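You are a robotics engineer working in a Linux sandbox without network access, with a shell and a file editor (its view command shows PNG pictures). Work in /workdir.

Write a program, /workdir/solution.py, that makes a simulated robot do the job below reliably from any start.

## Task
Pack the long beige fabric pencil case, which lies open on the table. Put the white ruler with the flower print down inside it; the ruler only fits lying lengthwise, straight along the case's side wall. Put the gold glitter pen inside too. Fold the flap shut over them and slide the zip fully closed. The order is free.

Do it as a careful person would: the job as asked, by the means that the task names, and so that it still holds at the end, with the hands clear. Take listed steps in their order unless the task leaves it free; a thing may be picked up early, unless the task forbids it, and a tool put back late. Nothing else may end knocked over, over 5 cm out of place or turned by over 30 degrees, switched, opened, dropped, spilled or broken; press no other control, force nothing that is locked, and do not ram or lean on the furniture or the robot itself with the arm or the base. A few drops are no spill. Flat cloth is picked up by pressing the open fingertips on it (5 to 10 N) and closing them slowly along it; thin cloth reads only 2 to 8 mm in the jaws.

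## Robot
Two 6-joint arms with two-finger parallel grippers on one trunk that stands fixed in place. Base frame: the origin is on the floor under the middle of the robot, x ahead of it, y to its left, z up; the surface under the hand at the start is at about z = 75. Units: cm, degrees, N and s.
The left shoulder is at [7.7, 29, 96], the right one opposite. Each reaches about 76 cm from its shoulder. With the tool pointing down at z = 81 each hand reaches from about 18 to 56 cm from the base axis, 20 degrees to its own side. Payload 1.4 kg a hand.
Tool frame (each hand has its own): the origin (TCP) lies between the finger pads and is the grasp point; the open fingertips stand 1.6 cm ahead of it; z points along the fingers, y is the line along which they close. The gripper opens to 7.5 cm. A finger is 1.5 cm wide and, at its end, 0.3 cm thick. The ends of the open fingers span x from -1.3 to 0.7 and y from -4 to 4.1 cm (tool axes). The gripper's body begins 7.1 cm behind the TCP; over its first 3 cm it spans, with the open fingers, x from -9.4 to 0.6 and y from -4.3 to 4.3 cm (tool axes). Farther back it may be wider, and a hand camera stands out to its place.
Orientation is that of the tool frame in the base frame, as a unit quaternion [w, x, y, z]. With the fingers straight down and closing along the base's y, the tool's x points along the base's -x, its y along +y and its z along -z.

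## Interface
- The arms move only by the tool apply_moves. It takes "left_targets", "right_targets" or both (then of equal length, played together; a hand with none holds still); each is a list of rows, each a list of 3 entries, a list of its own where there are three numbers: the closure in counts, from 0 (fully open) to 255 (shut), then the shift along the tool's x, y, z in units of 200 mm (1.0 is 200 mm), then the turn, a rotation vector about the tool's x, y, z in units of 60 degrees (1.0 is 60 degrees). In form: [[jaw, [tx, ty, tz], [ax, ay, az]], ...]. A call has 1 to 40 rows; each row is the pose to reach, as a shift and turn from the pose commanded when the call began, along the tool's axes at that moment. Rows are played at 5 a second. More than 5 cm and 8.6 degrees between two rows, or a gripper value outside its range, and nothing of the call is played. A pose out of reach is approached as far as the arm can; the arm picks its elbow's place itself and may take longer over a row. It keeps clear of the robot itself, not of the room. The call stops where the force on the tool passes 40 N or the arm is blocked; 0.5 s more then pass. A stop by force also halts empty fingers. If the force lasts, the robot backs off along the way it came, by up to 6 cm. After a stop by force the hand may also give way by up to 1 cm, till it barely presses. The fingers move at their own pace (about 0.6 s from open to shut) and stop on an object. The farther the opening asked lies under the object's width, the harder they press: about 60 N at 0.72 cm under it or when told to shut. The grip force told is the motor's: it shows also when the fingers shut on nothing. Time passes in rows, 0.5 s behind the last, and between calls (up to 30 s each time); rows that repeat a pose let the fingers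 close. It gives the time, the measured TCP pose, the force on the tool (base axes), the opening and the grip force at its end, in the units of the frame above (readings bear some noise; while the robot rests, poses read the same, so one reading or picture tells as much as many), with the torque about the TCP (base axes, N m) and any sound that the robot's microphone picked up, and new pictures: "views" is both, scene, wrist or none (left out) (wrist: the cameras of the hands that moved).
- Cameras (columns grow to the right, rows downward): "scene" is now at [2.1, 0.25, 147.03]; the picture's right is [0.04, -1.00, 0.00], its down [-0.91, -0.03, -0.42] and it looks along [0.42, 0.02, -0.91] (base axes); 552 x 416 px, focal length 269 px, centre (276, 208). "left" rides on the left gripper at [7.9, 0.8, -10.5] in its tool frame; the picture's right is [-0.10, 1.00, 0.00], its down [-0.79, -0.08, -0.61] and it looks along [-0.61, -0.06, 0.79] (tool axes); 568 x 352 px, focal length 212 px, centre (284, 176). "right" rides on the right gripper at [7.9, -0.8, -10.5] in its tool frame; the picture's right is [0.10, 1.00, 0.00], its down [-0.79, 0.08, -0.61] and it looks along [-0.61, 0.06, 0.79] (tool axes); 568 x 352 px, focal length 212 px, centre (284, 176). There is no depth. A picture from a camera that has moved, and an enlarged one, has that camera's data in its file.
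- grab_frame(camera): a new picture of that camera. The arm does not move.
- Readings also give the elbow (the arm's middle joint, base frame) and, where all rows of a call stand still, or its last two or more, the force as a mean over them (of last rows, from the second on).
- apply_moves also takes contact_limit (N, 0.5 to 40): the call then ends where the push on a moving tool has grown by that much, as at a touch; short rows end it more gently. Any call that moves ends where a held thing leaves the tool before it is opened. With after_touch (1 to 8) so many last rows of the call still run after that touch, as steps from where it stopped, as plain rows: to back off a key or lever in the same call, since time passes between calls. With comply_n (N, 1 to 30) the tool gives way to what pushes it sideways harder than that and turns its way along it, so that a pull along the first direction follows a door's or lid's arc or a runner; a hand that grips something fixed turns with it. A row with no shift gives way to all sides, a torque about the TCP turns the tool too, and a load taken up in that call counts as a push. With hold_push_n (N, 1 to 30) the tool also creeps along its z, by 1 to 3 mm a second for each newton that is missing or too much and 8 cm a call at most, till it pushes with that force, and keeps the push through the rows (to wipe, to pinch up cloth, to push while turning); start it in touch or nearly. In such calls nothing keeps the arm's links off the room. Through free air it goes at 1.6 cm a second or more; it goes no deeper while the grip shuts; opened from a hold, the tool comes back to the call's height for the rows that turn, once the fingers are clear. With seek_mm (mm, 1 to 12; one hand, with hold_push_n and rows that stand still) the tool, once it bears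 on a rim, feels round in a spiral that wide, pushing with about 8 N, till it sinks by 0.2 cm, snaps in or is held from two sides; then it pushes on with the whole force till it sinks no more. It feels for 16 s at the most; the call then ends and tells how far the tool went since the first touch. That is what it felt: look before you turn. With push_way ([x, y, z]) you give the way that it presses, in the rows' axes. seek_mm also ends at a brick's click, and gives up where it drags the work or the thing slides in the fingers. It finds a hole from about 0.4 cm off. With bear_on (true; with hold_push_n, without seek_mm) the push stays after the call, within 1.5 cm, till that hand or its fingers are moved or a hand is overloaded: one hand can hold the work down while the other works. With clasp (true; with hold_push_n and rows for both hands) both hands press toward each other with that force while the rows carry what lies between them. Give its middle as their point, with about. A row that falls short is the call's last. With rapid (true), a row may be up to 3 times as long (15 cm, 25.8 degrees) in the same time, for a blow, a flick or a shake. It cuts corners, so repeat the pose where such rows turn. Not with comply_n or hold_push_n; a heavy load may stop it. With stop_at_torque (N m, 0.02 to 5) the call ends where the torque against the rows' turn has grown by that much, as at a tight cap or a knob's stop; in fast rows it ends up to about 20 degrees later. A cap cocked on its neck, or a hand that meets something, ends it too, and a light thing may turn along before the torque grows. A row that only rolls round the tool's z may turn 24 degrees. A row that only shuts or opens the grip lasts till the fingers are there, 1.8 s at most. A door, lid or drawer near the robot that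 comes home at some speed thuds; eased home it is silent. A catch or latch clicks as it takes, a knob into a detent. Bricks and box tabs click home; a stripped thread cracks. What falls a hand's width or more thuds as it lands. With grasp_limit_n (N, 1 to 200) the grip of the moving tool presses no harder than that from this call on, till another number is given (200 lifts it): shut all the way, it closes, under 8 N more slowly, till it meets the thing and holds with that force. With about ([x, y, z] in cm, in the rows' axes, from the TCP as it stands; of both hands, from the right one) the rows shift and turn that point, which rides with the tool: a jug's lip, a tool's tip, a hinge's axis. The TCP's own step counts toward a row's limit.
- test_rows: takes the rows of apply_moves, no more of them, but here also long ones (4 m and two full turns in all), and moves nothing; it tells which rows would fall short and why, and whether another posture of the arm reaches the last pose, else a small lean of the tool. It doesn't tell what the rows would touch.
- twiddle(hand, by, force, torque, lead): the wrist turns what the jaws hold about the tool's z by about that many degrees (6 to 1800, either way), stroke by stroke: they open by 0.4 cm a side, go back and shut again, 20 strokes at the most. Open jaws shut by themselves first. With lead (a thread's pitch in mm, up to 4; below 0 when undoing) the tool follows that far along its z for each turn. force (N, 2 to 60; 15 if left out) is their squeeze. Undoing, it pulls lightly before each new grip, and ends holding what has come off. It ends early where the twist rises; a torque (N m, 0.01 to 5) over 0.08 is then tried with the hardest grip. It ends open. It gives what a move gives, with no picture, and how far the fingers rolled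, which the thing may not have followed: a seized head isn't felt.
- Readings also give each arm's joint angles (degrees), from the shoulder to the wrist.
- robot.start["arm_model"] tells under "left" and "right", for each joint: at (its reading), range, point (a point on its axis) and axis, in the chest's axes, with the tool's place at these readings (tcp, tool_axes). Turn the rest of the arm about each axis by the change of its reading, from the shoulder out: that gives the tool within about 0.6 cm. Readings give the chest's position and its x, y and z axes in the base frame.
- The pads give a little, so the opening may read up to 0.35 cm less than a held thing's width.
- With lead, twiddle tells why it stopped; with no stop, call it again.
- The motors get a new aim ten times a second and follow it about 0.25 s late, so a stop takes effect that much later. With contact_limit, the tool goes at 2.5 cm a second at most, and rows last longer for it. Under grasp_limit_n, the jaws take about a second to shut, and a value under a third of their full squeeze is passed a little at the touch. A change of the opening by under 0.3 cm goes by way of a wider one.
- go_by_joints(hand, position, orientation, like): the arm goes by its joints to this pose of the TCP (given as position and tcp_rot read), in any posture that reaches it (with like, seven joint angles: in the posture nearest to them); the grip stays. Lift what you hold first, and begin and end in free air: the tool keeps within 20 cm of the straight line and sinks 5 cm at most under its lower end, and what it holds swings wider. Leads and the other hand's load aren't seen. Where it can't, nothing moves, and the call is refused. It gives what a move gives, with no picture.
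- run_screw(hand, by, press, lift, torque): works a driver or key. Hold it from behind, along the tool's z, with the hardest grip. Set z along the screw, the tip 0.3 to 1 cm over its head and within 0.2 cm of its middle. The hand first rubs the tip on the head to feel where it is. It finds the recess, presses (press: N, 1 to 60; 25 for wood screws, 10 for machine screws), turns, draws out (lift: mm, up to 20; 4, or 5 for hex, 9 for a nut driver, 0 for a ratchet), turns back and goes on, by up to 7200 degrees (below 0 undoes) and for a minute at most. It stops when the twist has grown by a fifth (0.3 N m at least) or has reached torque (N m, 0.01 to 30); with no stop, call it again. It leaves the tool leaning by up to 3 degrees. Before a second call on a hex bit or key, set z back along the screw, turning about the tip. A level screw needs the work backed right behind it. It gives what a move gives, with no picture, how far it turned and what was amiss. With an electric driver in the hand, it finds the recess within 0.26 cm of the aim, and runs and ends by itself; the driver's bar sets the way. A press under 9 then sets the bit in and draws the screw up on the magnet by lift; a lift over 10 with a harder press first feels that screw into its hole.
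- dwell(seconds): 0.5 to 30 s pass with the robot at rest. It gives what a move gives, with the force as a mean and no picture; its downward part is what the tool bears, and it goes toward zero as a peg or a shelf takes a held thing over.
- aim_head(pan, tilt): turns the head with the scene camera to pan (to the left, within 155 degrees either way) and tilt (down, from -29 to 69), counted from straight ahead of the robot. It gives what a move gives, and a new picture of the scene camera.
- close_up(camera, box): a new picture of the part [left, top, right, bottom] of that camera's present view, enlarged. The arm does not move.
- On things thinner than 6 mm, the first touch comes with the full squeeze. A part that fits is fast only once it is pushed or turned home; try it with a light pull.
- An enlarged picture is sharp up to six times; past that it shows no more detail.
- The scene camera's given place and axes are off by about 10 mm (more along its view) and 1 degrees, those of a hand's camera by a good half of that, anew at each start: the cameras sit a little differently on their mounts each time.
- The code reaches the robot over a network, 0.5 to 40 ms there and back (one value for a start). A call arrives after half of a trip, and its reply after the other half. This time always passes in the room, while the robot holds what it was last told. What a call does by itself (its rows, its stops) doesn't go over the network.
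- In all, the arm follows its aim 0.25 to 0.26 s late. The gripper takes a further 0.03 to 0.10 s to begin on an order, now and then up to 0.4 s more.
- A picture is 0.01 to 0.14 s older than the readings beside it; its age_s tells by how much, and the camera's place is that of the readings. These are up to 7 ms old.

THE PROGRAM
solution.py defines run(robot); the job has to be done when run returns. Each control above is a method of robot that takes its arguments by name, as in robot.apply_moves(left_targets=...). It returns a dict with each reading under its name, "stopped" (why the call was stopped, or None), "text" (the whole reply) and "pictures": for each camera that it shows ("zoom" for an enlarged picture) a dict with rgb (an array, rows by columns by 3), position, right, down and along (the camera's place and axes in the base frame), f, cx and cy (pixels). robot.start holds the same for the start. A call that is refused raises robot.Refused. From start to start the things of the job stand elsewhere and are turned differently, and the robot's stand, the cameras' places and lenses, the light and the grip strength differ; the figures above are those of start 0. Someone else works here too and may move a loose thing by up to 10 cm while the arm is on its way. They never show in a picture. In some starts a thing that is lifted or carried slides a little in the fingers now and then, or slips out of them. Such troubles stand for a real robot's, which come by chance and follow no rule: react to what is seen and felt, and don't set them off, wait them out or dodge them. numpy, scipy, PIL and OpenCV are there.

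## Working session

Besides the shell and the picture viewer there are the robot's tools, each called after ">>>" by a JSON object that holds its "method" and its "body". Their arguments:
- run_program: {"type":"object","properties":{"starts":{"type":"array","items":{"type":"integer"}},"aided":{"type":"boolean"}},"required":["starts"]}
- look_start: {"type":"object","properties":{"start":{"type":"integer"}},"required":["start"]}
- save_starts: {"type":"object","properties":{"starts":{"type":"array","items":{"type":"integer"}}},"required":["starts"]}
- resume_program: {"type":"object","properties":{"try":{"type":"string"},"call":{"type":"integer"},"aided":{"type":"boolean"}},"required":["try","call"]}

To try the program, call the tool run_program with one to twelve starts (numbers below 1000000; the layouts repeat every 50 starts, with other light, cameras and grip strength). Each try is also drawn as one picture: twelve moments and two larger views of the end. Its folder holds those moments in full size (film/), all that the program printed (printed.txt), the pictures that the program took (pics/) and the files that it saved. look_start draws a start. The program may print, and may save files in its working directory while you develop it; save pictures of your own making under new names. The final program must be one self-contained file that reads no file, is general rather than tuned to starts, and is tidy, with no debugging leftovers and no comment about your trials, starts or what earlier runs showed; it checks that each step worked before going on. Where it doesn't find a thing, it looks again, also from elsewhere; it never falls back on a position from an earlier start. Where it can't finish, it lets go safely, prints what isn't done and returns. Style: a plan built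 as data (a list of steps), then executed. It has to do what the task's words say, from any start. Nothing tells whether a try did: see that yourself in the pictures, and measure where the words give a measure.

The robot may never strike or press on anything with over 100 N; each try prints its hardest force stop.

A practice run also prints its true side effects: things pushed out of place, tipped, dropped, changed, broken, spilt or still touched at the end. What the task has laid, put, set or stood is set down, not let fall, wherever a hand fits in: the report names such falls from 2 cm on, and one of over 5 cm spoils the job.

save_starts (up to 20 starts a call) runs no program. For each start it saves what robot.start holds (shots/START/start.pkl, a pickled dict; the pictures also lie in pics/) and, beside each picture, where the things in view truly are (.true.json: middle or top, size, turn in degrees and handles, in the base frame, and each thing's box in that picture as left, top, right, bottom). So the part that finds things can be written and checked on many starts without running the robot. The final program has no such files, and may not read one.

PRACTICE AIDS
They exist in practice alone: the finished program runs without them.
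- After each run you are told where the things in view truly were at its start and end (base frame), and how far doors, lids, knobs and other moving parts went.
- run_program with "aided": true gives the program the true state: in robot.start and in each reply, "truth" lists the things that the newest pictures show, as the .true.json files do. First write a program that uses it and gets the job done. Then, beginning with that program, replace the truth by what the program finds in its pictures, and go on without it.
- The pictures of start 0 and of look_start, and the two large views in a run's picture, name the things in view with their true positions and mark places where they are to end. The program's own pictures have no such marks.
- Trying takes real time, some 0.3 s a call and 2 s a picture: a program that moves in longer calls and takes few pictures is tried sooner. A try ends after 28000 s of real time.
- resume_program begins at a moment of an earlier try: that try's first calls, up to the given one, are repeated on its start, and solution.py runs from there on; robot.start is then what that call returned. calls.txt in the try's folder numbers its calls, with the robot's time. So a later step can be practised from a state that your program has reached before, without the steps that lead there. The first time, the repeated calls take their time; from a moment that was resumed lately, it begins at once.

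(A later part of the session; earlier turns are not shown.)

>>> {"method": "run_program", "body": {"starts": [1402,1406,1410,1414,1418,1422,1426,1430,1434,1438,1416,1441], "aided": true}}

```text
start 1402: the program ran to its end; ended at 314 s after 230 calls; force stops 0; side effects: none; picture: runs/065_start1402/film.png
truly, at the start (base frame, cm): floral ruler middle [38.1, 26.3, 75.1], turned -178.0 degrees; pencil case top [42.9, 8.8, 75.3], turned 60.0 degrees; glitter pen middle [32.8, -13.0, 75.6], turned 117.0 degrees; pencil case flap middle [45.7, 7.2, 78.9], turned to 110.0 degrees (shut 0.0, open 110.0); pencil case zip middle [39.1, 2.2, 79.5], slid to 16.0 (shut 0.0, open 16.0); key ring middle [48.7, 18.2, 76.9], turned to -0.2 degrees (shut -5.0, open 110.0); pencil case middle [42.9, 8.8, 77.0], turned 60.0 degrees; rubber stamp middle [60.0, 44.0, 78.9], turned -90.0 degrees; zebra bookmark middle [63.3, -17.2, 76.5], turned -90.0 degrees; bird bookmark middle [65.2, -11.6, 76.5], turned -90.0 degrees
truly, at the end (base frame, cm): pencil case top [42.8, 9.1, 75.3], turned 59.0 degrees; pencil case flap middle [43.8, 8.5, 78.7], turned to -0.0 degrees (shut 0.0, open 110.0); pencil case zip middle [47.1, 16.4, 79.5], slid to 0.0 (shut 0.0, open 16.0)
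truly, parts that move: pencil case flap turns from 0 (shut) to 110 (open) degrees: 110 at the start, -0 to 110 on the way, -0 at the end; pencil case zip slides from 0 (shut) to 160 (open) mm: 160 at the start, -0 to 160 on the way, 0 at the end; key ring turns from -5 (shut) to 110 (open) degrees: -0.2 at the start, -3.5 to -0.2 on the way, -3.5 at the end; stapler arm turns from 0 (shut) to 9 (open) degrees: -0 at the start, -0 to -0 on the way, -0 at the end; pen button slides from 0 (shut) to 4 (open) mm: -0 at the start, -0 to -0 on the way, -0 at the end; letter scale tare button slides from 0 (shut) to 2 (open) mm: -0 at the start, -0 to -0 on the way, -0 at the end

start 1406: the program ran to its end; ended at 451 s after 347 calls; force stops 0; side effects: none; picture: runs/065_start1406/film.png
truly, at the start (base frame, cm): floral ruler middle [28.5, 6.6, 75.1], turned -169.0 degrees; pencil case top [38.9, -4.9, 75.3], turned -94.0 degrees; glitter pen middle [46.1, -28.1, 75.6], turned -150.0 degrees; pencil case flap middle [35.7, -4.7, 78.9], turned to 110.0 degrees (shut 0.0, open 110.0); pencil case zip middle [39.5, 2.6, 79.5], slid to 16.0 (shut 0.0, open 16.0); key ring middle [37.7, -15.9, 76.9], turned to -0.2 degrees (shut -5.0, open 110.0); pencil case middle [38.9, -4.9, 77.0], turned -94.0 degrees; zebra bookmark middle [58.3, -17.2, 76.5], turned -90.0 degrees; wrapped craft mat middle [58.1, -28.9, 75.1], turned -91.0 degrees; bear sticky note pack middle [57.6, -38.0, 75.2], turned -90.0 degrees; bird bookmark middle [60.2, -11.6, 76.5], turned -90.0 degrees; wrapped notebook middle [62.4, -15.1, 75.8], turned -90.0 degrees; pencil middle [64.2, -23.4, 75.4], turned -180.0 degrees; glue tape roller middle [64.8, -28.3, 75.7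], turned -90.0 degrees; cat index tab pack middle [59.6, -45.7, 75.2], turned -89.0 degrees; heart corner bookmark middle [68.1, -18.6, 76.6], turned -90.0 degrees
truly, at the end (base frame, cm): floral ruler middle [38.3, -5.6, 75.4], turned 176.0 degrees; pencil case top [38.9, -5.4, 75.3], turned -94.0 degrees; pencil case flap middle [37.7, -5.3, 78.7], turned to -0.0 degrees (shut 0.0, open 110.0); pencil case zip middle [38.3, -13.8, 79.5], slid to -0.0 (shut 0.0, open 16.0); key ring middle [37.8, -16.3, 76.8], turned to -3.8 degrees (shut -5.0, open 110.0); clear sticky note pack middle [56.7, -58.0, 75.2], turned -90.0 degrees; bear sticky note pack middle [57.6, -38.0, 75.2], turned -90.0 degrees; cat index tab pack middle [59.6, -45.7, 75.2], turned -89.0 degrees
truly, parts that move: pencil case flap turns from 0 (shut) to 110 (open) degrees: 110 at the start, -0 to 110 on the way, -0 at the end; pencil case zip slides from 0 (shut) to 160 (open) mm: 160 at the start, -0 to 160 on the way, -0 at the end; key ring turns from -5 (shut) to 110 (open) degrees: -0.2 at the start, -3.8 to -0.2 on the way, -3.8 at the end; stapler arm turns from 0 (shut) to 9 (open) degrees: -0 at the start, -0 to -0 on the way, -0 at the end; pen button slides from 0 (shut) to 4 (open) mm: -0 at the start, -0 to -0 on the way, -0 at the end
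[84] pack_ruler: the left arm stopped short: stopped in row 4 (left hand): the held thing left the tool; the commande
[189] pack_pen: the right arm stopped short: stopped in row 4 (right hand): the held thing left the tool; the comman
[242] pack_pen: the fingers missed the pen

start 1410: the program ran to its end; ended at 355 s after 280 calls; force stops 0; side effects: none; picture: runs/065_start1410/film.png
truly, at the start (base frame, cm): floral ruler middle [32.7, 22.0, 75.1], turned 60.0 degrees; pencil case top [39.4, -9.3, 75.3], turned -148.0 degrees; glitter pen middle [29.6, -26.3, 75.6], turned -29.0 degrees; pencil case flap middle [37.7, -6.6, 78.9], turned to 110.0 degrees (shut 0.0, open 110.0); key ring middle [29.8, -14.8, 76.9], turned to -0.2 degrees (shut -5.0, open 110.0); pen button middle [23.2, -22.7, 75.5], slid to -0.0 (shut 0.0, open 0.4); pencil case middle [39.4, -9.3, 77.0], turned -148.0 degrees; zebra bookmark middle [58.3, -22.2, 76.5], turned -90.0 degrees; bird bookmark middle [60.2, -16.6, 76.5], turned -90.0 degrees; wrapped craft mat middle [58.1, -33.9, 75.1], turned -91.0 degrees; wrapped notebook middle [62.4, -20.1, 75.8], turned -90.0 degrees; pencil middle [64.2, -28.4, 75.4], turned -180.0 degrees; bear sticky note pack middle [57.6, -43.0, 75.2], turned -90.0 degrees; glue tape roller middle [64.8, -33.3, 75.7], turned -90.0 degrees; heart corner bookmark middle [68.1, -23.6, 76.6], turned -90.0 degrees; metal feather bookmark middle [69.6, -17.4, 76.6], turned -90.0 degrees
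truly, at the end (base frame, cm): pencil case top [38.8, -9.0, 75.3], turned -148.0 degrees; pencil case flap middle [38.2, -8.0, 78.7], turned to -0.0 degrees (shut 0.0, open 110.0); pencil case zip middle [31.7, -13.5, 79.5], slid to 0.0 (shut 0.0, open 16.0); key ring middle [29.3, -14.5, 76.8], turned to -3.3 degrees (shut -5.0, open 110.0); bear sticky note pack middle [57.6, -43.0, 75.2], turned -90.0 degrees; clear sticky note pack middle [56.7, -63.0, 75.2], turned -90.0 degrees; cat index tab pack middle [59.6, -50.7, 75.2], turned -89.0 degrees; wrapped craft mat middle [58.1, -33.9, 75.1], turned -91.0 degrees
truly, parts that move: pencil case flap turns from 0 (shut) to 110 (open) degrees: 110 at the start, -0 to 110 on the way, -0 at the end; key ring turns from -5 (shut) to 110 (open) degrees: -0.2 at the start, -3.3 to -0.2 on the way, -3.3 at the end; pen button slides from 0 (shut) to 4 (open) mm: -0 at the start, -0 to -0 on the way, -0 at the end; stapler arm turns from 0 (shut) to 9 (open) degrees: -0 at the start, -0 to -0 on the way, -0 at the end; pencil case zip slides from 0 (shut) to 160 (open) mm: 160 at the start, -0 to 160 on the way, 0 at the end; letter scale tare button slides from 0 (shut) to 2 (open) mm: -0 at the start, -0 to -0 on the way, -0 at the end
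[153] pack_pen: the pen is not where it was

start 1414: the program ran to its end; ended at 352 s after 259 calls; force stops 0; side effects: none; picture: runs/065_start1414/film.png
truly, at the start (base frame, cm): floral ruler middle [33.4, 8.2, 75.1], turned -33.0 degrees; pencil case top [46.5, 8.3, 75.3], turned -120.0 degrees; glitter pen middle [49.3, -8.3, 75.6], turned -34.0 degrees; pencil case flap middle [43.8, 9.9, 78.9], turned to 110.0 degrees (shut 0.0, open 110.0); key ring middle [40.6, -1.1, 76.9], turned to -0.2 degrees (shut -5.0, open 110.0); pencil case middle [46.5, 8.3, 77.0], turned -120.0 degrees; zebra bookmark middle [63.3, -22.2, 76.5], turned -90.0 degrees; bird bookmark middle [65.2, -16.6, 76.5], turned -90.0 degrees; wrapped notebook middle [67.4, -20.1, 75.8], turned -90.0 degrees; rubber stamp middle [60.0, 39.0, 78.9], turned -90.0 degrees
truly, at the end (base frame, cm): floral ruler middle [46.1, 8.3, 75.4], turned 148.0 degrees; pencil case top [46.4, 7.8, 75.3], turned -122.0 degrees; pencil case flap middle [45.4, 8.4, 78.7], turned to -0.0 degrees (shut 0.0, open 110.0); pencil case zip middle [42.0, 0.6, 79.5], slid to 0.0 (shut 0.0, open 16.0)
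truly, parts that move: pencil case flap turns from 0 (shut) to 110 (open) degrees: 110 at the start, -0 to 110 on the way, -0 at the end; key ring turns from -5 (shut) to 110 (open) degrees: -0.2 at the start, -3.7 to -0.2 on the way, -3.7 at the end; stapler arm turns from 0 (shut) to 9 (open) degrees: -0 at the start, -0 to -0 on the way, -0 at the end; pencil case zip slides from 0 (shut) to 160 (open) mm: 160 at the start, -0 to 160 on the way, 0 at the end; pen button slides from 0 (shut) to 4 (open) mm: -0 at the start, -0 to -0 on the way, -0 at the end; letter scale tare button slides from 0 (shut) to 2 (open) mm: -0 at the start, -0 to -0 on the way, -0 at the end; top pedestal drawer slides from 0 (shut) to 455 (open) mm: 0 at the start, 0 to 0 on the way, 0 at the end
[128] pack_pen: the pen is not where it was

start 1418: the program ran to its end; ended at 447 s after 318 calls; force stops 0; side effects: none; picture: runs/065_start1418/film.png
truly, at the start (base frame, cm): floral ruler middle [37.6, 21.3, 75.1], turned -79.0 degrees; pencil case top [51.9, -10.2, 75.3], turned -86.0 degrees; glitter pen middle [43.3, -9.3, 75.6], turned 91.0 degrees; pencil case flap middle [48.7, -10.5, 78.9], turned to 110.0 degrees (shut 0.0, open 110.0); key ring middle [52.4, -21.3, 76.9], turned to -0.2 degrees (shut -5.0, open 110.0); pencil case middle [51.9, -10.2, 77.0], turned -86.0 degrees; rubber stamp middle [60.0, 39.0, 78.9], turned -90.0 degrees; stapler arm middle [60.5, 53.8, 79.1], turned to -0.0 degrees (shut 0.0, open 9.0); stapler middle [60.5, 54.0, 76.6], turned -84.0 degrees; zebra bookmark middle [63.3, -22.2, 76.5], turned -90.0 degrees; bird bookmark middle [65.2, -16.6, 76.5], turned -90.0 degrees
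truly, at the end (base frame, cm): pencil case top [51.9, -12.3, 75.3], turned -83.0 degrees; pencil case flap middle [50.7, -12.4, 78.7], turned to -0.0 degrees (shut 0.0, open 110.0); pencil case zip middle [53.0, -20.6, 79.5], slid to 0.0 (shut 0.0, open 16.0)
truly, parts that move: pencil case flap turns from 0 (shut) to 110 (open) degrees: 110 at the start, -0 to 110 on the way, -0 at the end; key ring turns from -5 (shut) to 110 (open) degrees: -0.2 at the start, -5 to -0.2 on the way, -5 at the end; stapler arm turns from 0 (shut) to 9 (open) degrees: -0 at the start, -0 to -0 on the way, -0 at the end; pencil case zip slides from 0 (shut) to 160 (open) mm: 160 at the start, -0 to 160 on the way, 0 at the end; pen button slides from 0 (shut) to 4 (open) mm: -0 at the start, -0 to -0 on the way, -0 at the end

start 1422: the program ran to its end; ended at 397 s after 304 calls; force stops 0; side effects: none; picture: runs/065_start1422/film.png
truly, at the start (base frame, cm): floral ruler middle [39.8, 26.1, 75.1], turned -137.0 degrees; pencil case top [40.5, -1.8, 75.3], turned 33.0 degrees; glitter pen middle [47.4, -16.4, 75.6], turned -38.0 degrees; pencil case flap middle [42.2, -4.5, 78.9], turned to 110.0 degrees (shut 0.0, open 110.0); pencil case zip middle [34.1, -5.9, 79.5], slid to 16.0 (shut 0.0, open 16.0); pencil case middle [40.5, -1.8, 77.0], turned 33.0 degrees; key ring middle [50.0, 3.9, 76.9], turned to -0.2 degrees (shut -5.0, open 110.0); zebra bookmark middle [63.3, -17.2, 76.5], turned -90.0 degrees; bird bookmark middle [65.2, -11.6, 76.5], turned -90.0 degrees; wrapped craft mat middle [63.1, -28.9, 75.1], turned -91.0 degrees
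truly, at the end (base frame, cm): pencil case top [40.1, -1.2, 75.3], turned 33.0 degrees; pencil case flap middle [40.7, -2.2, 78.7], turned to -0.0 degrees (shut 0.0, open 110.0); pencil case zip middle [47.1, 3.4, 79.5], slid to 0.0 (shut 0.0, open 16.0)
truly, parts that move: pencil case flap turns from 0 (shut) to 110 (open) degrees: 110 at the start, -0 to 110 on the way, -0 at the end; pencil case zip slides from 0 (shut) to 160 (open) mm: 160 at the start, -0 to 160 on the way, 0 at the end; key ring turns from -5 (shut) to 110 (open) degrees: -0.2 at the start, -3.6 to -0.2 on the way, -3.6 at the end; stapler arm turns from 0 (shut) to 9 (open) degrees: -0 at the start, -0 to -0 on the way, -0 at the end; pen button slides from 0 (shut) to 4 (open) mm: -0 at the start, -0 to -0 on the way, -0 at the end; letter scale tare button slides from 0 (shut) to 2 (open) mm: -0 at the start, -0 to -0 on the way, -0 at the end
[110] pack_ruler: the ruler does not go in

start 1426: the program ran to its end; ended at 555 s after 460 calls; force stops 0; side effects: none; picture: runs/065_start1426/film.png
truly, at the start (base frame, cm): floral ruler middle [37.0, 25.2, 75.1], turned 102.0 degrees; pencil case top [51.8, 12.0, 75.3], turned -99.0 degrees; glitter pen middle [32.7, -5.1, 75.6], turned -76.0 degrees; pencil case flap middle [48.7, 12.5, 78.9], turned to 110.0 degrees (shut 0.0, open 110.0); key ring middle [49.7, 1.1, 76.9], turned to -0.2 degrees (shut -5.0, open 110.0); pencil case middle [51.8, 12.0, 77.0], turned -99.0 degrees; zebra bookmark middle [63.3, -12.2, 76.5], turned -90.0 degrees; rubber stamp middle [60.0, 49.0, 78.9], turned -90.0 degrees; bird bookmark middle [65.2, -6.6, 76.5], turned -90.0 degrees
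truly, at the end (base frame, cm): pencil case top [52.1, 10.5, 75.3], turned -97.0 degrees; pencil case flap middle [50.9, 10.7, 78.7], turned to -0.0 degrees (shut 0.0, open 110.0); pencil case zip middle [51.1, 2.2, 79.5], slid to 0.0 (shut 0.0, open 16.0)
truly, parts that move: pencil case flap turns from 0 (shut) to 110 (open) degrees: 110 at the start, 0 to 110 on the way, -0 at the end; key ring turns from -5 (shut) to 110 (open) degrees: -0.2 at the start, -5 to -0.2 on the way, -5 at the end; pencil case zip slides from 0 (shut) to 160 (open) mm: 160 at the start, -0 to 160 on the way, 0 at the end; pen button slides from 0 (shut) to 4 (open) mm: -0 at the start, -0 to -0 on the way, -0 at the end; letter scale tare button slides from 0 (shut) to 2 (open) mm: -0 at the start, -0 to -0 on the way, -0 at the end; stapler arm turns from 0 (shut) to 9 (open) degrees: -0 at the start, -0 to -0 on the way, -0 at the end
[113] pack_ruler: the ruler does not go in
[390] close_zip: the fingers missed the slider
[442] close_zip: the case is not where it was

start 1430: the program ran to its end; ended at 316 s after 239 calls; force stops 0; side effects: none; picture: runs/065_start1430/film.png
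truly, at the start (base frame, cm): floral ruler middle [53.0, 30.7, 75.1], turned -9.0 degrees; pencil case top [54.4, 12.3, 75.3], turned -147.0 degrees; glitter pen middle [45.8, -6.6, 75.6], turned 118.0 degrees; pencil case flap middle [52.7, 15.0, 78.9], turned to 110.0 degrees (shut 0.0, open 110.0); key ring middle [44.9, 6.5, 76.9], turned to -0.2 degrees (shut -5.0, open 110.0); pencil case middle [54.4, 12.3, 77.0], turned -147.0 degrees
truly, at the end (base frame, cm): pencil case top [53.7, 12.4, 75.3], turned -149.0 degrees; pencil case flap middle [53.1, 13.4, 78.7], turned to -0.0 degrees (shut 0.0, open 110.0); pencil case zip middle [46.6, 8.0, 79.5], slid to 0.04 (shut 0.0, open 16.0)
truly, parts that move: pencil case flap turns from 0 (shut) to 110 (open) degrees: 110 at the start, -0 to 110 on the way, -0 at the end; key ring turns from -5 (shut) to 110 (open) degrees: -0.2 at the start, -3.8 to -0.2 on the way, -3.8 at the end; pencil case zip slides from 0 (shut) to 160 (open) mm: 160 at the start, -0 to 160 on the way, 0.4 at the end; pen button slides from 0 (shut) to 4 (open) mm: -0 at the start, -0 to -0 on the way, -0 at the end; letter scale tare button slides from 0 (shut) to 2 (open) mm: -0 at the start, -0 to -0 on the way, -0 at the end; stapler arm turns from 0 (shut) to 9 (open) degrees: -0 at the start, -0 to -0 on the way, -0 at the end

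start 1434: the program ran to its end; ended at 395 s after 306 calls; force stops 0; side effects: none; picture: runs/065_start1434/film.png
truly, at the start (base frame, cm): floral ruler middle [35.4, 25.2, 75.1], turned 105.0 degrees; pencil case top [34.4, 4.5, 75.3], turned -151.0 degrees; glitter pen middle [40.7, -17.4, 75.6], turned -147.0 degrees; pencil case flap middle [32.9, 7.3, 78.9], turned to 110.0 degrees (shut 0.0, open 110.0); pencil case zip middle [41.0, 8.1, 79.5], slid to 16.0 (shut 0.0, open 16.0); pencil case middle [34.4, 4.5, 77.0], turned -151.0 degrees; key ring middle [24.5, -0.6, 76.9], turned to -0.2 degrees (shut -5.0, open 110.0); zebra bookmark middle [58.3, -17.2, 76.5], turned -90.0 degrees; bird bookmark middle [60.2, -11.6, 76.5], turned -90.0 degrees; tape dispenser middle [66.0, 11.5, 78.6], turned -4.0 degrees; rubber stamp middle [55.0, 44.0, 78.9], turned -90.0 degrees; wrapped notebook middle [62.4, -15.1, 75.8], turned -90.0 degrees
truly, at the end (base frame, cm): pencil case top [33.7, 4.4, 75.3], turned -149.0 degrees; pencil case flap middle [33.1, 5.5, 78.7], turned to -0.0 degrees (shut 0.0, open 110.0); pencil case zip middle [26.5, 0.1, 79.5], slid to 0.0 (shut 0.0, open 16.0); clear sticky note pack middle [56.7, -58.0, 75.2], turned -90.0 degrees; bear sticky note pack middle [57.6, -38.0, 75.2], turned -90.0 degrees; cat index tab pack middle [59.6, -45.7, 75.2], turned -89.0 degrees
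truly, parts that move: pencil case flap turns from 0 (shut) to 110 (open) degrees: 110 at the start, -0 to 110 on the way, -0 at the end; pencil case zip slides from 0 (shut) to 160 (open) mm: 160 at the start, -0 to 160 on the way, 0 at the end; key ring turns from -5 (shut) to 110 (open) degrees: -0.2 at the start, -5 to -0.2 on the way, -5 at the end; stapler arm turns from 0 (shut) to 9 (open) degrees: -0 at the start, -0 to -0 on the way, -0 at the end; pen button slides from 0 (shut) to 4 (open) mm: -0 at the start, -0 to -0 on the way, -0 at the end; letter scale tare button slides from 0 (shut) to 2 (open) mm: -0 at the start, -0 to -0 on the way, -0 at the end
[272] close_zip: the left arm stopped short: out of reach

start 1438: the program ran to its end; ended at 385 s after 279 calls; force stops 0; side effects: none; picture: runs/065_start1438/film.png
truly, at the start (base frame, cm): floral ruler middle [31.6, 18.9, 75.1], turned 105.0 degrees; pencil case top [47.0, 11.9, 75.3], turned 89.0 degrees; glitter pen middle [33.8, -8.7, 75.6], turned 94.0 degrees; pencil case flap middle [50.2, 11.8, 78.9], turned to 110.0 degrees (shut 0.0, open 110.0); pencil case zip middle [46.8, 4.3, 79.5], slid to 16.0 (shut 0.0, open 16.0); key ring middle [47.5, 23.0, 76.9], turned to -0.2 degrees (shut -5.0, open 110.0); pencil case middle [47.0, 11.9, 77.0], turned 89.0 degrees; tape dispenser middle [66.0, 16.5, 78.6], turned -4.0 degrees; zebra bookmark middle [58.3, -12.2, 76.5], turned -90.0 degrees; bird bookmark middle [60.2, -6.6, 76.5], turned -90.0 degrees; rubber stamp middle [55.0, 49.0, 78.9], turned -90.0 degrees; wrapped notebook middle [62.4, -10.1, 75.8], turned -90.0 degrees; wrapped craft mat middle [58.1, -23.9, 75.1], turned -91.0 degrees
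truly, at the end (base frame, cm): pencil case top [46.9, 13.2, 75.3], turned 88.0 degrees; pencil case flap middle [48.1, 13.2, 78.7], turned to -0.0 degrees (shut 0.0, open 110.0); pencil case zip middle [47.2, 21.7, 79.5], slid to 0.0 (shut 0.0, open 16.0); key ring middle [47.7, 24.1, 76.7], turned to -5.0 degrees (shut -5.0, open 110.0); clear sticky note pack middle [56.7, -53.0, 75.2], turned -90.0 degrees
truly, parts that move: pencil case flap turns from 0 (shut) to 110 (open) degrees: 110 at the start, -0 to 110 on the way, -0 at the end; pencil case zip slides from 0 (shut) to 160 (open) mm: 160 at the start, -0 to 160 on the way, 0 at the end; key ring turns from -5 (shut) to 110 (open) degrees: -0.2 at the start, -5 to -0.2 on the way, -5 at the end; stapler arm turns from 0 (shut) to 9 (open) degrees: -0 at the start, -0 to -0 on the way, -0 at the end; pen button slides from 0 (shut) to 4 (open) mm: -0 at the start, -0 to -0 on the way, -0 at the end; letter scale tare button slides from 0 (shut) to 2 (open) mm: -0 at the start, -0 to -0 on the way, -0 at the end

start 1416: the program ran to its end; ended at 401 s after 287 calls; force stops 0; side effects: none; picture: runs/065_start1416/film.png
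truly, at the start (base frame, cm): floral ruler middle [28.5, 24.1, 75.1], turned -58.0 degrees; pencil case top [36.2, 6.5, 75.3], turned -32.0 degrees; glitter pen middle [42.1, -9.3, 75.6], turned -173.0 degrees; pencil case flap middle [34.5, 3.8, 78.9], turned to 110.0 degrees (shut 0.0, open 110.0); pencil case zip middle [29.8, 10.5, 79.5], slid to 16.0 (shut 0.0, open 16.0); pencil case middle [36.2, 6.5, 77.0], turned -32.0 degrees; key ring middle [45.4, 0.3, 76.9], turned to -0.2 degrees (shut -5.0, open 110.0); zebra bookmark middle [58.3, -17.2, 76.5], turned -90.0 degrees; bird bookmark middle [60.2, -11.6, 76.5], turned -90.0 degrees; tape dispenser middle [66.0, 11.5, 78.6], turned -4.0 degrees; wrapped notebook middle [62.4, -15.1, 75.8], turned -90.0 degrees; rubber stamp middle [55.0, 44.0, 78.9], turned -90.0 degrees
truly, at the end (base frame, cm): floral ruler middle [36.2, 5.4, 75.4], turned -121.0 degrees; pencil case top [36.3, 5.9, 75.3], turned -31.0 degrees; pencil case flap middle [35.7, 4.8, 78.7], turned to 0.3 degrees (shut 0.0, open 110.0); pencil case zip middle [43.6, 1.6, 79.5], slid to 0.0 (shut 0.0, open 16.0); clear sticky note pack middle [56.7, -58.0, 75.2], turned -90.0 degrees; bear sticky note pack middle [57.6, -38.0, 75.2], turned -90.0 degrees; cat index tab pack middle [59.6, -45.7, 75.2], turned -89.0 degrees
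truly, parts that move: pencil case flap turns from 0 (shut) to 110 (open) degrees: 110 at the start, -0 to 110 on the way, 0.3 at the end; pencil case zip slides from 0 (shut) to 160 (open) mm: 160 at the start, -0 to 160 on the way, 0 at the end; key ring turns from -5 (shut) to 110 (open) degrees: -0.2 at the start, -4.5 to -0.2 on the way, -4.5 at the end; stapler arm turns from 0 (shut) to 9 (open) degrees: -0 at the start, -0 to -0 on the way, -0 at the end; pen button slides from 0 (shut) to 4 (open) mm: -0 at the start, -0 to -0 on the way, -0 at the end; letter scale tare button slides from 0 (shut) to 2 (open) mm: -0 at the start, -0 to -0 on the way, -0 at the end
[220] close_zip: the right arm stopped short: out of reach

start 1441: the program ran to its end; ended at 377 s after 819 calls; force stops 0; side effects: ruler on the floor; ruler was dropped, not set down; picture: runs/065_start1441/film.png
truly, at the start (base frame, cm): floral ruler middle [37.5, 15.3, 75.1], turned -34.0 degrees; pencil case top [55.0, 5.0, 75.3], turned -90.0 degrees; glitter pen middle [45.6, -11.4, 75.6], turned 25.0 degrees; pencil case flap middle [51.8, 5.0, 78.9], turned to 110.0 degrees (shut 0.0, open 110.0); key ring middle [54.6, -6.1, 76.9], turned to -0.2 degrees (shut -5.0, open 110.0); pencil case middle [55.0, 5.0, 77.0], turned -90.0 degrees
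truly, at the end (base frame, cm): floral ruler middle [24.9, 9.0, 0.1], turned 98.0 degrees; glitter pen middle [45.6, -11.4, 75.6], turned 25.0 degrees; pencil case flap middle [51.8, 5.0, 78.9], turned to 110.0 degrees (shut 0.0, open 110.0)
truly, parts that move: pencil case flap turns from 0 (shut) to 110 (open) degrees: 110 at the start, 110 to 110 on the way, 110 at the end; key ring turns from -5 (shut) to 110 (open) degrees: -0.2 at the start, -0.2 to -0.2 on the way, -0.2 at the end; pencil case zip slides from 0 (shut) to 160 (open) mm: 160 at the start, 160 to 160 on the way, 160 at the end; pen button slides from 0 (shut) to 4 (open) mm: -0 at the start, -0 to -0 on the way, -0 at the end; letter scale tare button slides from 0 (shut) to 2 (open) mm: -0 at the start, -0 to -0 on the way, -0 at the end
[93] pack_ruler: the second hand missed the ruler
[116] pack_ruler: the ruler is not seen on the desk
[127] pack_ruler: the ruler is not seen on the desk
[137] pack_ruler: the ruler is not seen on the desk
[148] pack_ruler: the ruler is not seen on the desk
[160] pack_ruler: the ruler is not seen on the desk
[171] pack_ruler: the ruler is not seen on the desk
[182] pack_ruler: the ruler is not seen on the desk
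[193] pack_ruler: the ruler is not seen on the desk
[204] pack_ruler: the ruler is not seen on the desk
[215] pack_ruler: the ruler is not seen on the desk
[225] pack_ruler: the ruler is not seen on the desk
[236] pack_ruler: the ruler is not seen on the desk
[247] pack_ruler: the ruler is not seen on the desk
[257] pack_ruler: the ruler is not seen on the desk
[268] pack_ruler: the ruler is not seen on the desk
[279] pack_ruler: the ruler is not seen on the desk
[289] pack_ruler: the ruler is not seen on the desk
[300] pack_ruler: the ruler is not seen on the desk
[311] pack_ruler: the ruler is not seen on the desk
[321] pack_ruler: the ruler is not seen on the desk
[332] pack_ruler: the ruler is not seen on the desk
[342] pack_ruler: the ruler is not seen on the desk
[353] pack_ruler: the ruler is not seen on the desk
[363] pack_ruler: the ruler is not seen on the desk
```

View /workdir/runs/065_start1441/film.png

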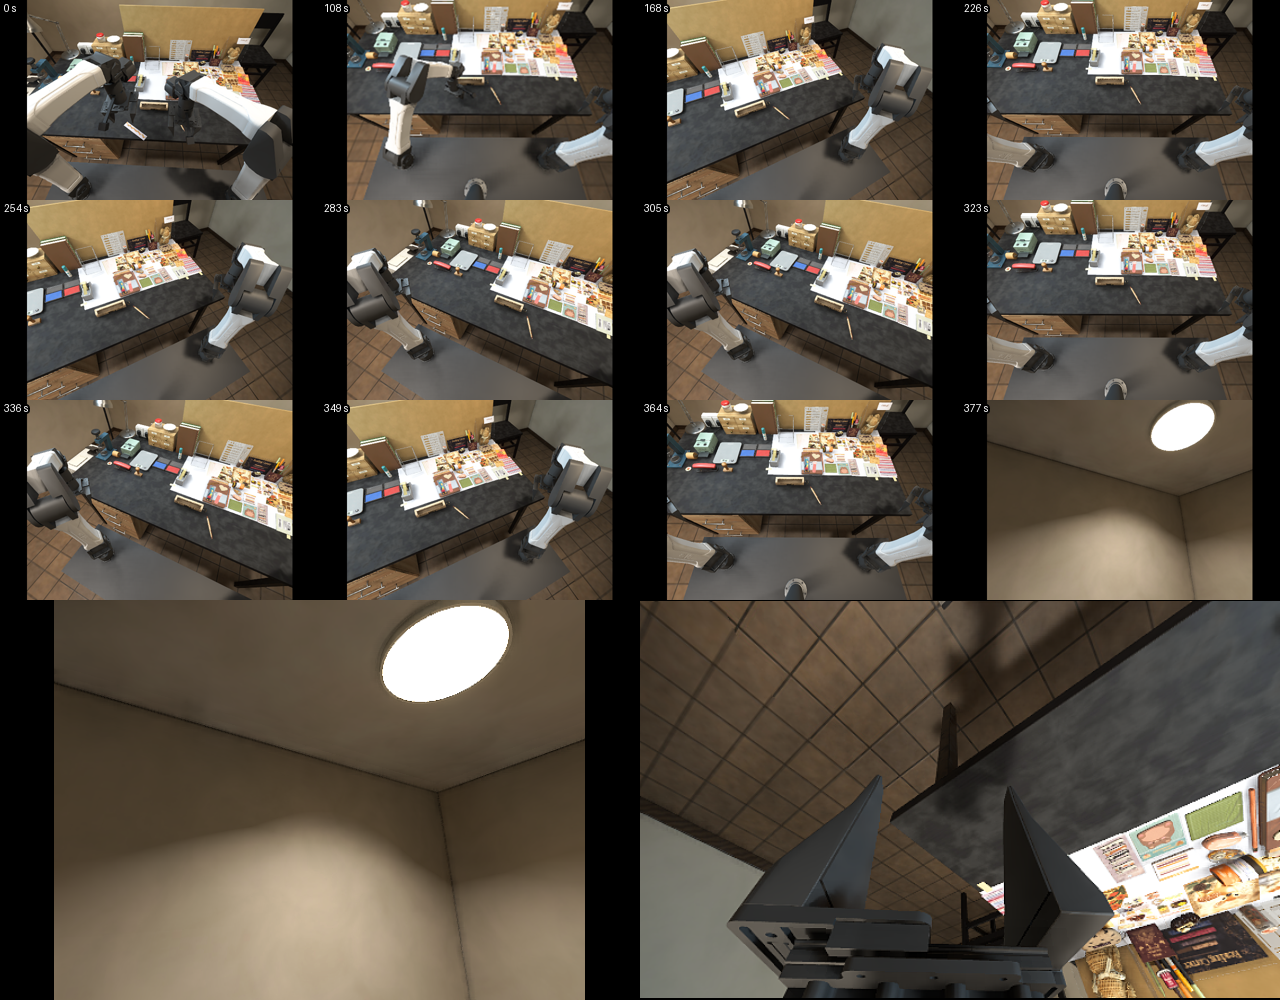

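```bash
cd /workdir/runs/065_start1441 && ls | head -30; head -40 log.txt; grep -n "" sends.txt | sed -n 14,50p | cut -c1-200; head -75 calls.txt | tail -40 | cut -c1-200
```

```text
calls.txt
film
film.png
log.pkl
log.txt
pics
printed.txt
sends.txt
solution.py
v00_ruler.jpg
v01_ruler.jpg
v02_load.jpg
survey case [1.61 1.04 1.07]
survey ruler [1.78]
survey pen [1.63 1.55 1.53]
mount 0.98
mount 0.99
calibration [-0.4  0.2 -0.4 -0.1 -1.8  0.1 -1.9 -0.   2.6  2.3 -0.1 -0.5  1.9  0.8 -1.4] q [1.   0.98 0.98 0.89 0.99 0.8  0.9  0.97 0.98 0.99] res [0.6 0.8 0.4 0.8 0.6 4.7 1.3 2.  1.  2.8]
calibration [-1.1  0.1 -0.2 -0.4 -1.8  0.1 -2.6  0.6  2.   3.2  0.2 -0.8  2.7  0.6 -2.1] q [1.   0.98 0.98 0.89 0.99 0.72 0.93 0.98 0.99 1.  ] res [0.6 0.7 0.3 0.8 0.6 0.3 5.7 1.3 1.  1.4]
ruler plan 38 0 left (0, -18, 180, 15)
meeting 14.10016425418813 [37.  12.  83.5] [-47.   6.  25.] room 11.04979494019303
  sight ruler l q 1.00 change [ 0.04  0.6  -0.12] [ 0.03  0.36 -2.23] err [1.07 0.29 0.13]
hover (3.5, 2) 10.4 8.9
  sight ruler l q 1.00 change [ 0.25 -0.12 -0.12] [0.   0.48 0.04] err [0.82 0.41 0.25]
  [80s] gripped l gap 3.03 miss [-0.45  0.22  0.66] | ruler in case [-10.6 -18.    0.1] z[0.  0.2] yaw -34 tilt 0 err(tool) [-0.85  0.5  -0.1 ] | case [-1.47  0.4   0.  ] 2 t0 flap 110.0 zip 16.0
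aside 0.0
  [82s] lifted l gap 3.03 miss [ 0.04  0.   -0.11] | ruler in case [-10.4 -17.5   6.8] z[6.6 6.9] yaw -34 tilt 1 err(tool) [-0.88  0.51 -0.05] | case [-1.47  0.4   0.  ] 2 t0 flap 110.0 zip 16.0
  load l q 0.97 change [-0.18  0.    0.01] [-0.    0.74 -0.  ] err [0.34 0.53 0.82]
  [90s] met l gap 3.03 miss [-0.08  0.19 -0.04] | ruler in case [ -8.2 -18.2   8.6] z[ 5.4 11.8] yaw -54 tilt 46 err(tool) [-0.37  0.56 -0.73] | case [-1.47  0.4   0.  ] 2 t0 flap 110.0 zip 16.0
Trying to put the ruler into the case: the second hand missed the ruler
    ruler at [36.8 13.2 83.7] in case [ -8.2 -18.2   8.7] z[ 5.1 12.2] yaw -54 tilt 49
    pen at [ 45.6 -11.4  75.6] in case [16.4 -9.4  0.6] z[0.  1.2] yaw -65 tilt 0
   >> stopped in row 7 (left hand): the held thing left the tool; the commanded pose is now the measured one []
set down ruler 12 [42.  8.] 60 0
survey case [1.61 0.56 0.58]
survey ruler [0.38 0.46 0.35]
survey ruler [0.38 0.46 0.35 0.36 0.35 0.35]
survey pen [1.62 1.55 1.54]
survey ruler [0.33 0.38 0.31]
survey ruler [0.33 0.38 0.31 0.74 0.7  0.38]
survey ruler [0.29 0.26 0.26]
survey ruler [0.29 0.26 0.26 0.39 0.37 0.34]
Trying to put the ruler into the case: the ruler is not seen on the desk
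    ruler at [24.9  9.   0.1] in case [ -4.  -30.1 -74.9] z[-75.  -74.8] yaw -82 tilt 0
    pen at [ 45.6 -11.4  75.6] in case [16.4 -9.4  0.6] z[0.  1.2] yaw -65 tilt 0
survey case [1.59 0.55 1.39]
survey ruler [0.28 0.27 0.32]
survey ruler [0.28 0.27 0.32 0.35 0.34 0.31]
survey pen [1.62 1.54 1.47]
survey ruler [0.84 0.82 0.27]
survey ruler [0.84 0.82 0.27 0.73 0.7  0.38]
survey ruler [0.29 0.26 0.39]
14:59.2 r n38 cmd [-53.7   3.8 106.1  69.9   0.2   8.5] lag [-0.2  0.4 -0.5  0.2  0.4 -0.5] off [0.2 0.9] z 95.58 F [-1.9, 4.8, -2.7] J [-53.5, 3.3, 0.0, 106.6, 69.7, 90.2, -9.0]
15:67.8 r n13 cmd [17.6 25.8 95.5 52.  43.5 -6.3] lag [ 0.1  0.8 -0.7  1.2  0.4  0.4] off [0.2 1.1] z 92.78 F [-6.0, -1.4, -0.5] J [17.5, 24.9, 0.0, 96.2, 51.0, 46.9, 6.7]
16:71.3 l n15 cmd [-23.8  23.6 102.9  54.4   2.   80.9] lag [-0.1  0.3 -0.  -0.4  0.2  0.4] off [0.3 0.4] z 86.52 F [-6.4, 4.6, -0.8] J [23.8, 23.1, 0.0, 103.0, 54.7, 91.8, 80.5]
17:72.8 l n4 cmd [-21.6  29.9 111.4  39.7   2.   76.6] lag [ 0.3  0.5  0.6 -0.6  0.1 -0.3] off [0.6 0.5] z 79.85 F [-0.7, -1.5, 2.0] J [21.8, 29.5, 0.0, 110.8, 40.3, 91.8, 76.8]
18:74.2 l n3 cmd [-21.6  29.9 111.4  39.7   2.   76.6] lag [ 0.2  0.4  0.6 -0.5  0.1 -0.3] off [0.6 0.5] z 79.82 F [-0.4, -0.6, 0.1] J [21.8, 29.5, 0.0, 110.8, 40.2, 91.9, 76.8]
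19:75.1 l n2 cmd [-18.2  34.  109.9  36.4   1.7  73.1] lag [ 0.5  0.4 -0.2 -0.6 -0.2 -0.7] off [0.4 0.5] z 77.69 F [-6.0, 0.8, 1.3] J [18.6, 33.5, 0.0, 110.1, 37.0, 91.8, 73.8]
20:76.4 l n4 cmd [-18.1  36.7 111.5  32.8   1.6  72.9] lag [ 0.2  1.4  0.6 -1.2 -0.1 -0.2] off [1.1 0.8] z 76.40 F [-1.1, 0.1, 6.0] J [18.2, 35.3, 0.0, 110.8, 34.1, 91.7, 73.1]
21:77.1 l n1 cmd [-18.4  36.9 111.5  32.6   1.6  73.4] lag [ 0.   1.6  0.6 -1.4 -0.1  0.3] off [1.2 0.9] z 76.41 F [-1.0, 0.5, 6.3] J [18.4, 35.3, 0.0, 110.8, 34.1, 91.7, 73.1]
22:79.6 l n3 cmd [-18.4  36.9 111.5  32.6   1.6  73.4] lag [-0.1  1.5  0.5 -2.4 -0.   0.4] off [1.1 0.5] z 76.36 F [-1.8, 1.3, 6.8] J [18.3, 35.3, 0.0, 111.0, 35.1, 91.7, 73.0]
23:81.6 l n7 cmd [-18.5  26.1 105.8  47.6   1.8  73.4] lag [-0.1 -1.1  0.1 -0.2  0.1  0.4] off [0.7 1.3] z 83.09 F [-0.2, 0.1, -2.7] J [18.4, 27.2, 0.0, 105.7, 47.8, 91.7, 72.9]
24:83.8 l n8 cmd [ -4.1  27.5 121.   20.8 -44.4  36.4] lag [ 0.1  0.5  0.2 -0.3 -0.6 -0.2] off [0.3 0.6] z 84.12 F [-2.3, -1.1, 1.4] J [4.3, 26.9, 0.0, 120.8, 21.0, 46.1, 36.7]
25:85.3 r n5 cmd [ 36.4  33.9  83.9  38.9  39.8 -32.2] lag [ 0.1  0.7 -0.5 -0.3 -0.3 -0.2] off [0.4 0.2] z 93.51 F [-5.4, -3.2, -1.6] J [36.3, 33.2, 0.0, 84.4, 39.2, 50.0, 31.9]
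26:86.4 r n3 cmd [ 41.   39.3  85.9  28.6  38.2 -37.8] lag [ 0.2  0.5  0.5 -0.4 -0.4 -0.1] off [0.7 0.8] z 89.52 F [0.5, 0.2, 1.2] J [40.8, 38.8, 0.0, 85.4, 29.1, 51.4, 37.7]
27:87.5 r n3 cmd [ 43.   42.1  84.8  24.4  37.3 -40.1] lag [ 0.2  0.2  0.2 -0.6 -0.3 -0.2] off [0.3 0.2] z 87.71 F [4.4, 2.5, -0.3] J [42.8, 41.9, 0.0, 84.6, 25.0, 52.4, 40.0]
28:88.3 r n1 cmd [ 43.   40.8  86.   24.2  37.4 -40.1] lag [ 0.1 -1.1  0.4 -0.4 -0.1  0.1] off [0.7 1.1] z 87.29 F [5.6, 3.0, -1.4] J [42.9, 41.8, 0.0, 85.6, 24.7, 52.5, 40.1]
29:89.2 r n1 cmd [ 43.   40.6  85.   24.4  38.  -39.4] lag [ 0.2 -1.  -0.5  0.1  0.3  0.2] off [1.1 1.5] z 87.65 F [-1.6, -1.9, -3.5] J [42.9, 41.5, 0.0, 85.4, 24.4, 52.4, 39.7]
30:89.9 r n1 cmd [ 43.   40.6  84.9  24.9  38.  -40.2] lag [ 0.2 -0.9 -0.4  0.4  0.2 -0.1] off [1.  0.8] z 87.85 F [-1.0, -1.2, -1.6] J [42.8, 41.5, 0.0, 85.2, 24.6, 52.1, 39.9]
31:91.4 r n3 cmd [ 43.   40.6  84.9  24.9  38.  -40.2] lag [ 0.1 -0.9 -0.2 -0.   0.1 -0.2] off [0.9 1. ] z 87.88 F [0.5, -1.0, -3.3] J [42.9, 41.5, 0.0, 85.1, 24.8, 52.2, 40.0]
32:92.7 r n3 cmd [ 43.   40.6  84.9  24.9  38.  -40.2] lag [ 0.2 -0.9 -0.3  0.   0.3  0.2] off [0.9 1.3] z 87.86 F [2.7, 0.9, -0.3] J [42.9, 41.5, 0.0, 85.1, 24.9, 52.4, 40.4]
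33:95.9 r n7 cmd [ 38.6  35.   85.6  33.5  39.2 -35.3] lag [-0.  -1.1 -0.6  1.3  0.3  0.6] off [1.1 0.9] z 90.92 F [0.2, 1.2, 0.6] J [38.6, 36.1, 0.0, 86.1, 32.3, 51.0, 35.9]
34:96.8 r n1 cmd [ 38.6  36.1  86.1  32.3  38.9 -35.9] lag [-0.  0. -0.  0.  0.  0.] off [0. 0.] z 90.92 F [1.2, 0.8, 1.4] J [38.7, 36.1, 0.0, 86.1, 32.3, 51.0, 35.9]
35:100.8 r n17 cmd [-51.1   3.6 103.9  67.1  -0.5   9.5] lag [-0.7  0.6 -0.8  0.5  0.4  0.3] off [0.3 0.6] z 96.32 F [-3.4, 5.5, -3.3] J [-50.4, 3.1, 0.0, 104.5, 66.7, 90.7, -9.2]
36:102.7 l n7 cmd [  2.2  22.3 116.8  36.  -47.9  27.2] lag [-0.  -0.6 -0.7  0.7 -0.4 -0.6] off [0.6 1.2] z 87.92 F [-0.2, 0.2, -2.4] J [-2.2, 22.9, 0.0, 117.4, 35.4, 42.5, 27.7]
37:103.4 l n1 cmd [  1.8  22.3 116.8  36.  -47.9  27.2] lag [-0.2 -0.7 -0.5  0.5 -0.4 -0.6] off [0.6 1.3] z 87.95 F [-1.6, -0.5, -1.7] J [-1.9, 23.0, 0.0, 117.3, 35.6, 42.5, 27.6]
38:106.1 l n10 cmd [-24.7  39.5  84.7  56.8   2.8  85.5] lag [-0.3  0.8 -0.8  0.6  0.4  0.6] off [0.3 0.8] z 83.66 F [-7.2, 2.9, -0.4] J [24.4, 38.7, 0.0, 85.3, 56.4, 92.4, 85.0]
39:107.4 l n4 cmd [-24.7  46.1  90.3  45.1   2.9  85.9] lag [-0.1  0.7  0.2  0.  -0.   0.1] off [0.7 0.9] z 77.07 F [0.6, -0.4, 1.0] J [24.6, 45.4, 0.0, 90.0, 45.2, 92.8, 85.7]
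40:108.1 l n1 cmd [-24.3  46.6  90.5  44.4   2.1  85.2] lag [ 0.1  0.5  0.2 -0.3 -0.5 -0.5] off [0.5 0.8] z 76.56 F [-4.4, 0.9, 2.0] J [24.4, 46.1, 0.0, 90.2, 44.7, 92.6, 85.6]
41:109.0 l n2 cmd [-24.3  47.2  90.7  43.6   2.1  85.2] lag [ 0.1  1.   0.3 -0.8 -0.5 -0.5] off [0.8 0.8] z 76.40 F [-3.8, 0.8, 3.0] J [24.4, 46.3, 0.0, 90.2, 44.5, 92.6, 85.6]
42:109.7 l n1 cmd [-24.3  47.4  90.7  43.3   2.1  85.2] lag [ 0.1  1.1  0.5 -1.2 -0.4 -0.3] off [0.9 0.6] z 76.39 F [-2.4, 1.1, 4.4] J [24.4, 46.3, 0.0, 90.2, 44.5, 92.6, 85.6]
43:111.0 l n3 cmd [-24.3  47.4  90.7  43.3   2.1  85.2] lag [-0.   1.   0.7 -0.5 -0.4 -0.5] off [1.1 1.4] z 76.43 F [-2.6, 0.2, 3.5] J [24.3, 46.4, 0.0, 90.0, 43.8, 92.5, 85.7]
44:112.6 l n5 cmd [-24.6  37.1  82.1  60.7   2.1  85.2] lag [-0.1 -0.8 -0.5  0.4 -0.1 -0.2] off [0.8 0.9] z 85.41 F [0.4, -0.9, -1.7] J [24.4, 37.9, 0.0, 82.5, 60.5, 92.3, 85.3]
45:116.3 l n16 cmd [ 54.8   4.1 106.   70.9   1.6  -8.8] lag [ 0.1  0.4 -0.5  0.3 -0.2 -0.6] off [0.1 0.6] z 95.61 F [-2.5, -5.0, -3.7] J [-54.6, 3.7, 0.0, 106.5, 70.6, 91.8, -8.2]
46:126.0 l n1 cmd [ 54.6   4.  106.3  70.8   1.6  -9. ] lag [ 0.1  0.4 -0.1  0.3  0.  -0.5] off [0.1 0.7] z 95.61 F [-0.7, -1.6, -0.4] J [-54.5, 3.7, 0.0, 106.4, 70.5, 91.6, -8.4]
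47:126.7 r n1 cmd [-51.4   2.5 103.7  67.3   0.5   9.5] lag [-0.5 -0.7 -0.4  0.2  0.5  0.1] off [0.5 1. ] z 96.49 F [1.2, 0.2, -1.2] J [-50.9, 3.2, 0.0, 104.0, 67.1, 90.0, -9.3]
48:136.7 l n1 cmd [ 54.6   3.3 106.8  70.8   2.2  -9. ] lag [ 0.1 -0.3  0.1  0.3  0.3 -0.5] off [0.2 0.6] z 95.50 F [3.4, 3.0, 0.8] J [-54.6, 3.6, 0.0, 106.8, 70.5, 91.9, -8.6]
49:137.4 r n1 cmd [-51.4   2.4 104.6  66.7  -0.    9.5] lag [-0.6 -0.4  0.3 -0.1  0.3  0.3] off [0.3 0.5] z 96.53 F [-1.5, -0.1, -0.8] J [-50.8, 2.9, 0.0, 104.3, 66.8, 90.3, -9.4]
50:147.7 l n1 cmd [ 54.6   3.3 105.9  70.8   2.   -9.1] lag [ 0.  -0.2 -0.8  0.2  0.2 -0.3] off [0.5 0.9] z 95.59 F [-0.4, -1.3, -1.6] J [-54.6, 3.4, 0.0, 106.8, 70.5, 91.9, -8.8]
36 71.4 s test_rows
37 72.8 s apply_moves
38 72.8 s grab_frame
39 72.9 s test_rows
40 74.2 s apply_moves
41 75.1 s apply_moves
42 76.4 s apply_moves
43 77.1 s apply_moves
44 79.6 s apply_moves
45 79.6 s test_rows
46 81.6 s apply_moves
47 81.6 s test_rows
48 83.8 s apply_moves
49 83.8 s grab_frame
50 83.8 s test_rows
51 85.3 s apply_moves
52 86.4 s apply_moves
53 87.5 s apply_moves
54 88.3 s apply_moves
55 89.2 s apply_moves
56 89.9 s apply_moves
57 89.9 s test_rows
58 91.4 s apply_moves
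59 92.7 s apply_moves
60 92.7 s test_rows
61 93.7 s dwell
62 95.9 s apply_moves
63 96.8 s apply_moves
64 100.8 s apply_moves
65 102.7 s apply_moves
66 103.4 s apply_moves
67 106.1 s apply_moves
68 107.4 s apply_moves
69 108.1 s apply_moves
70 109.0 s apply_moves
71 109.7 s apply_moves
72 111.0 s apply_moves
73 112.6 s apply_moves
74 116.3 s apply_moves
75 117.3 s aim_head
```

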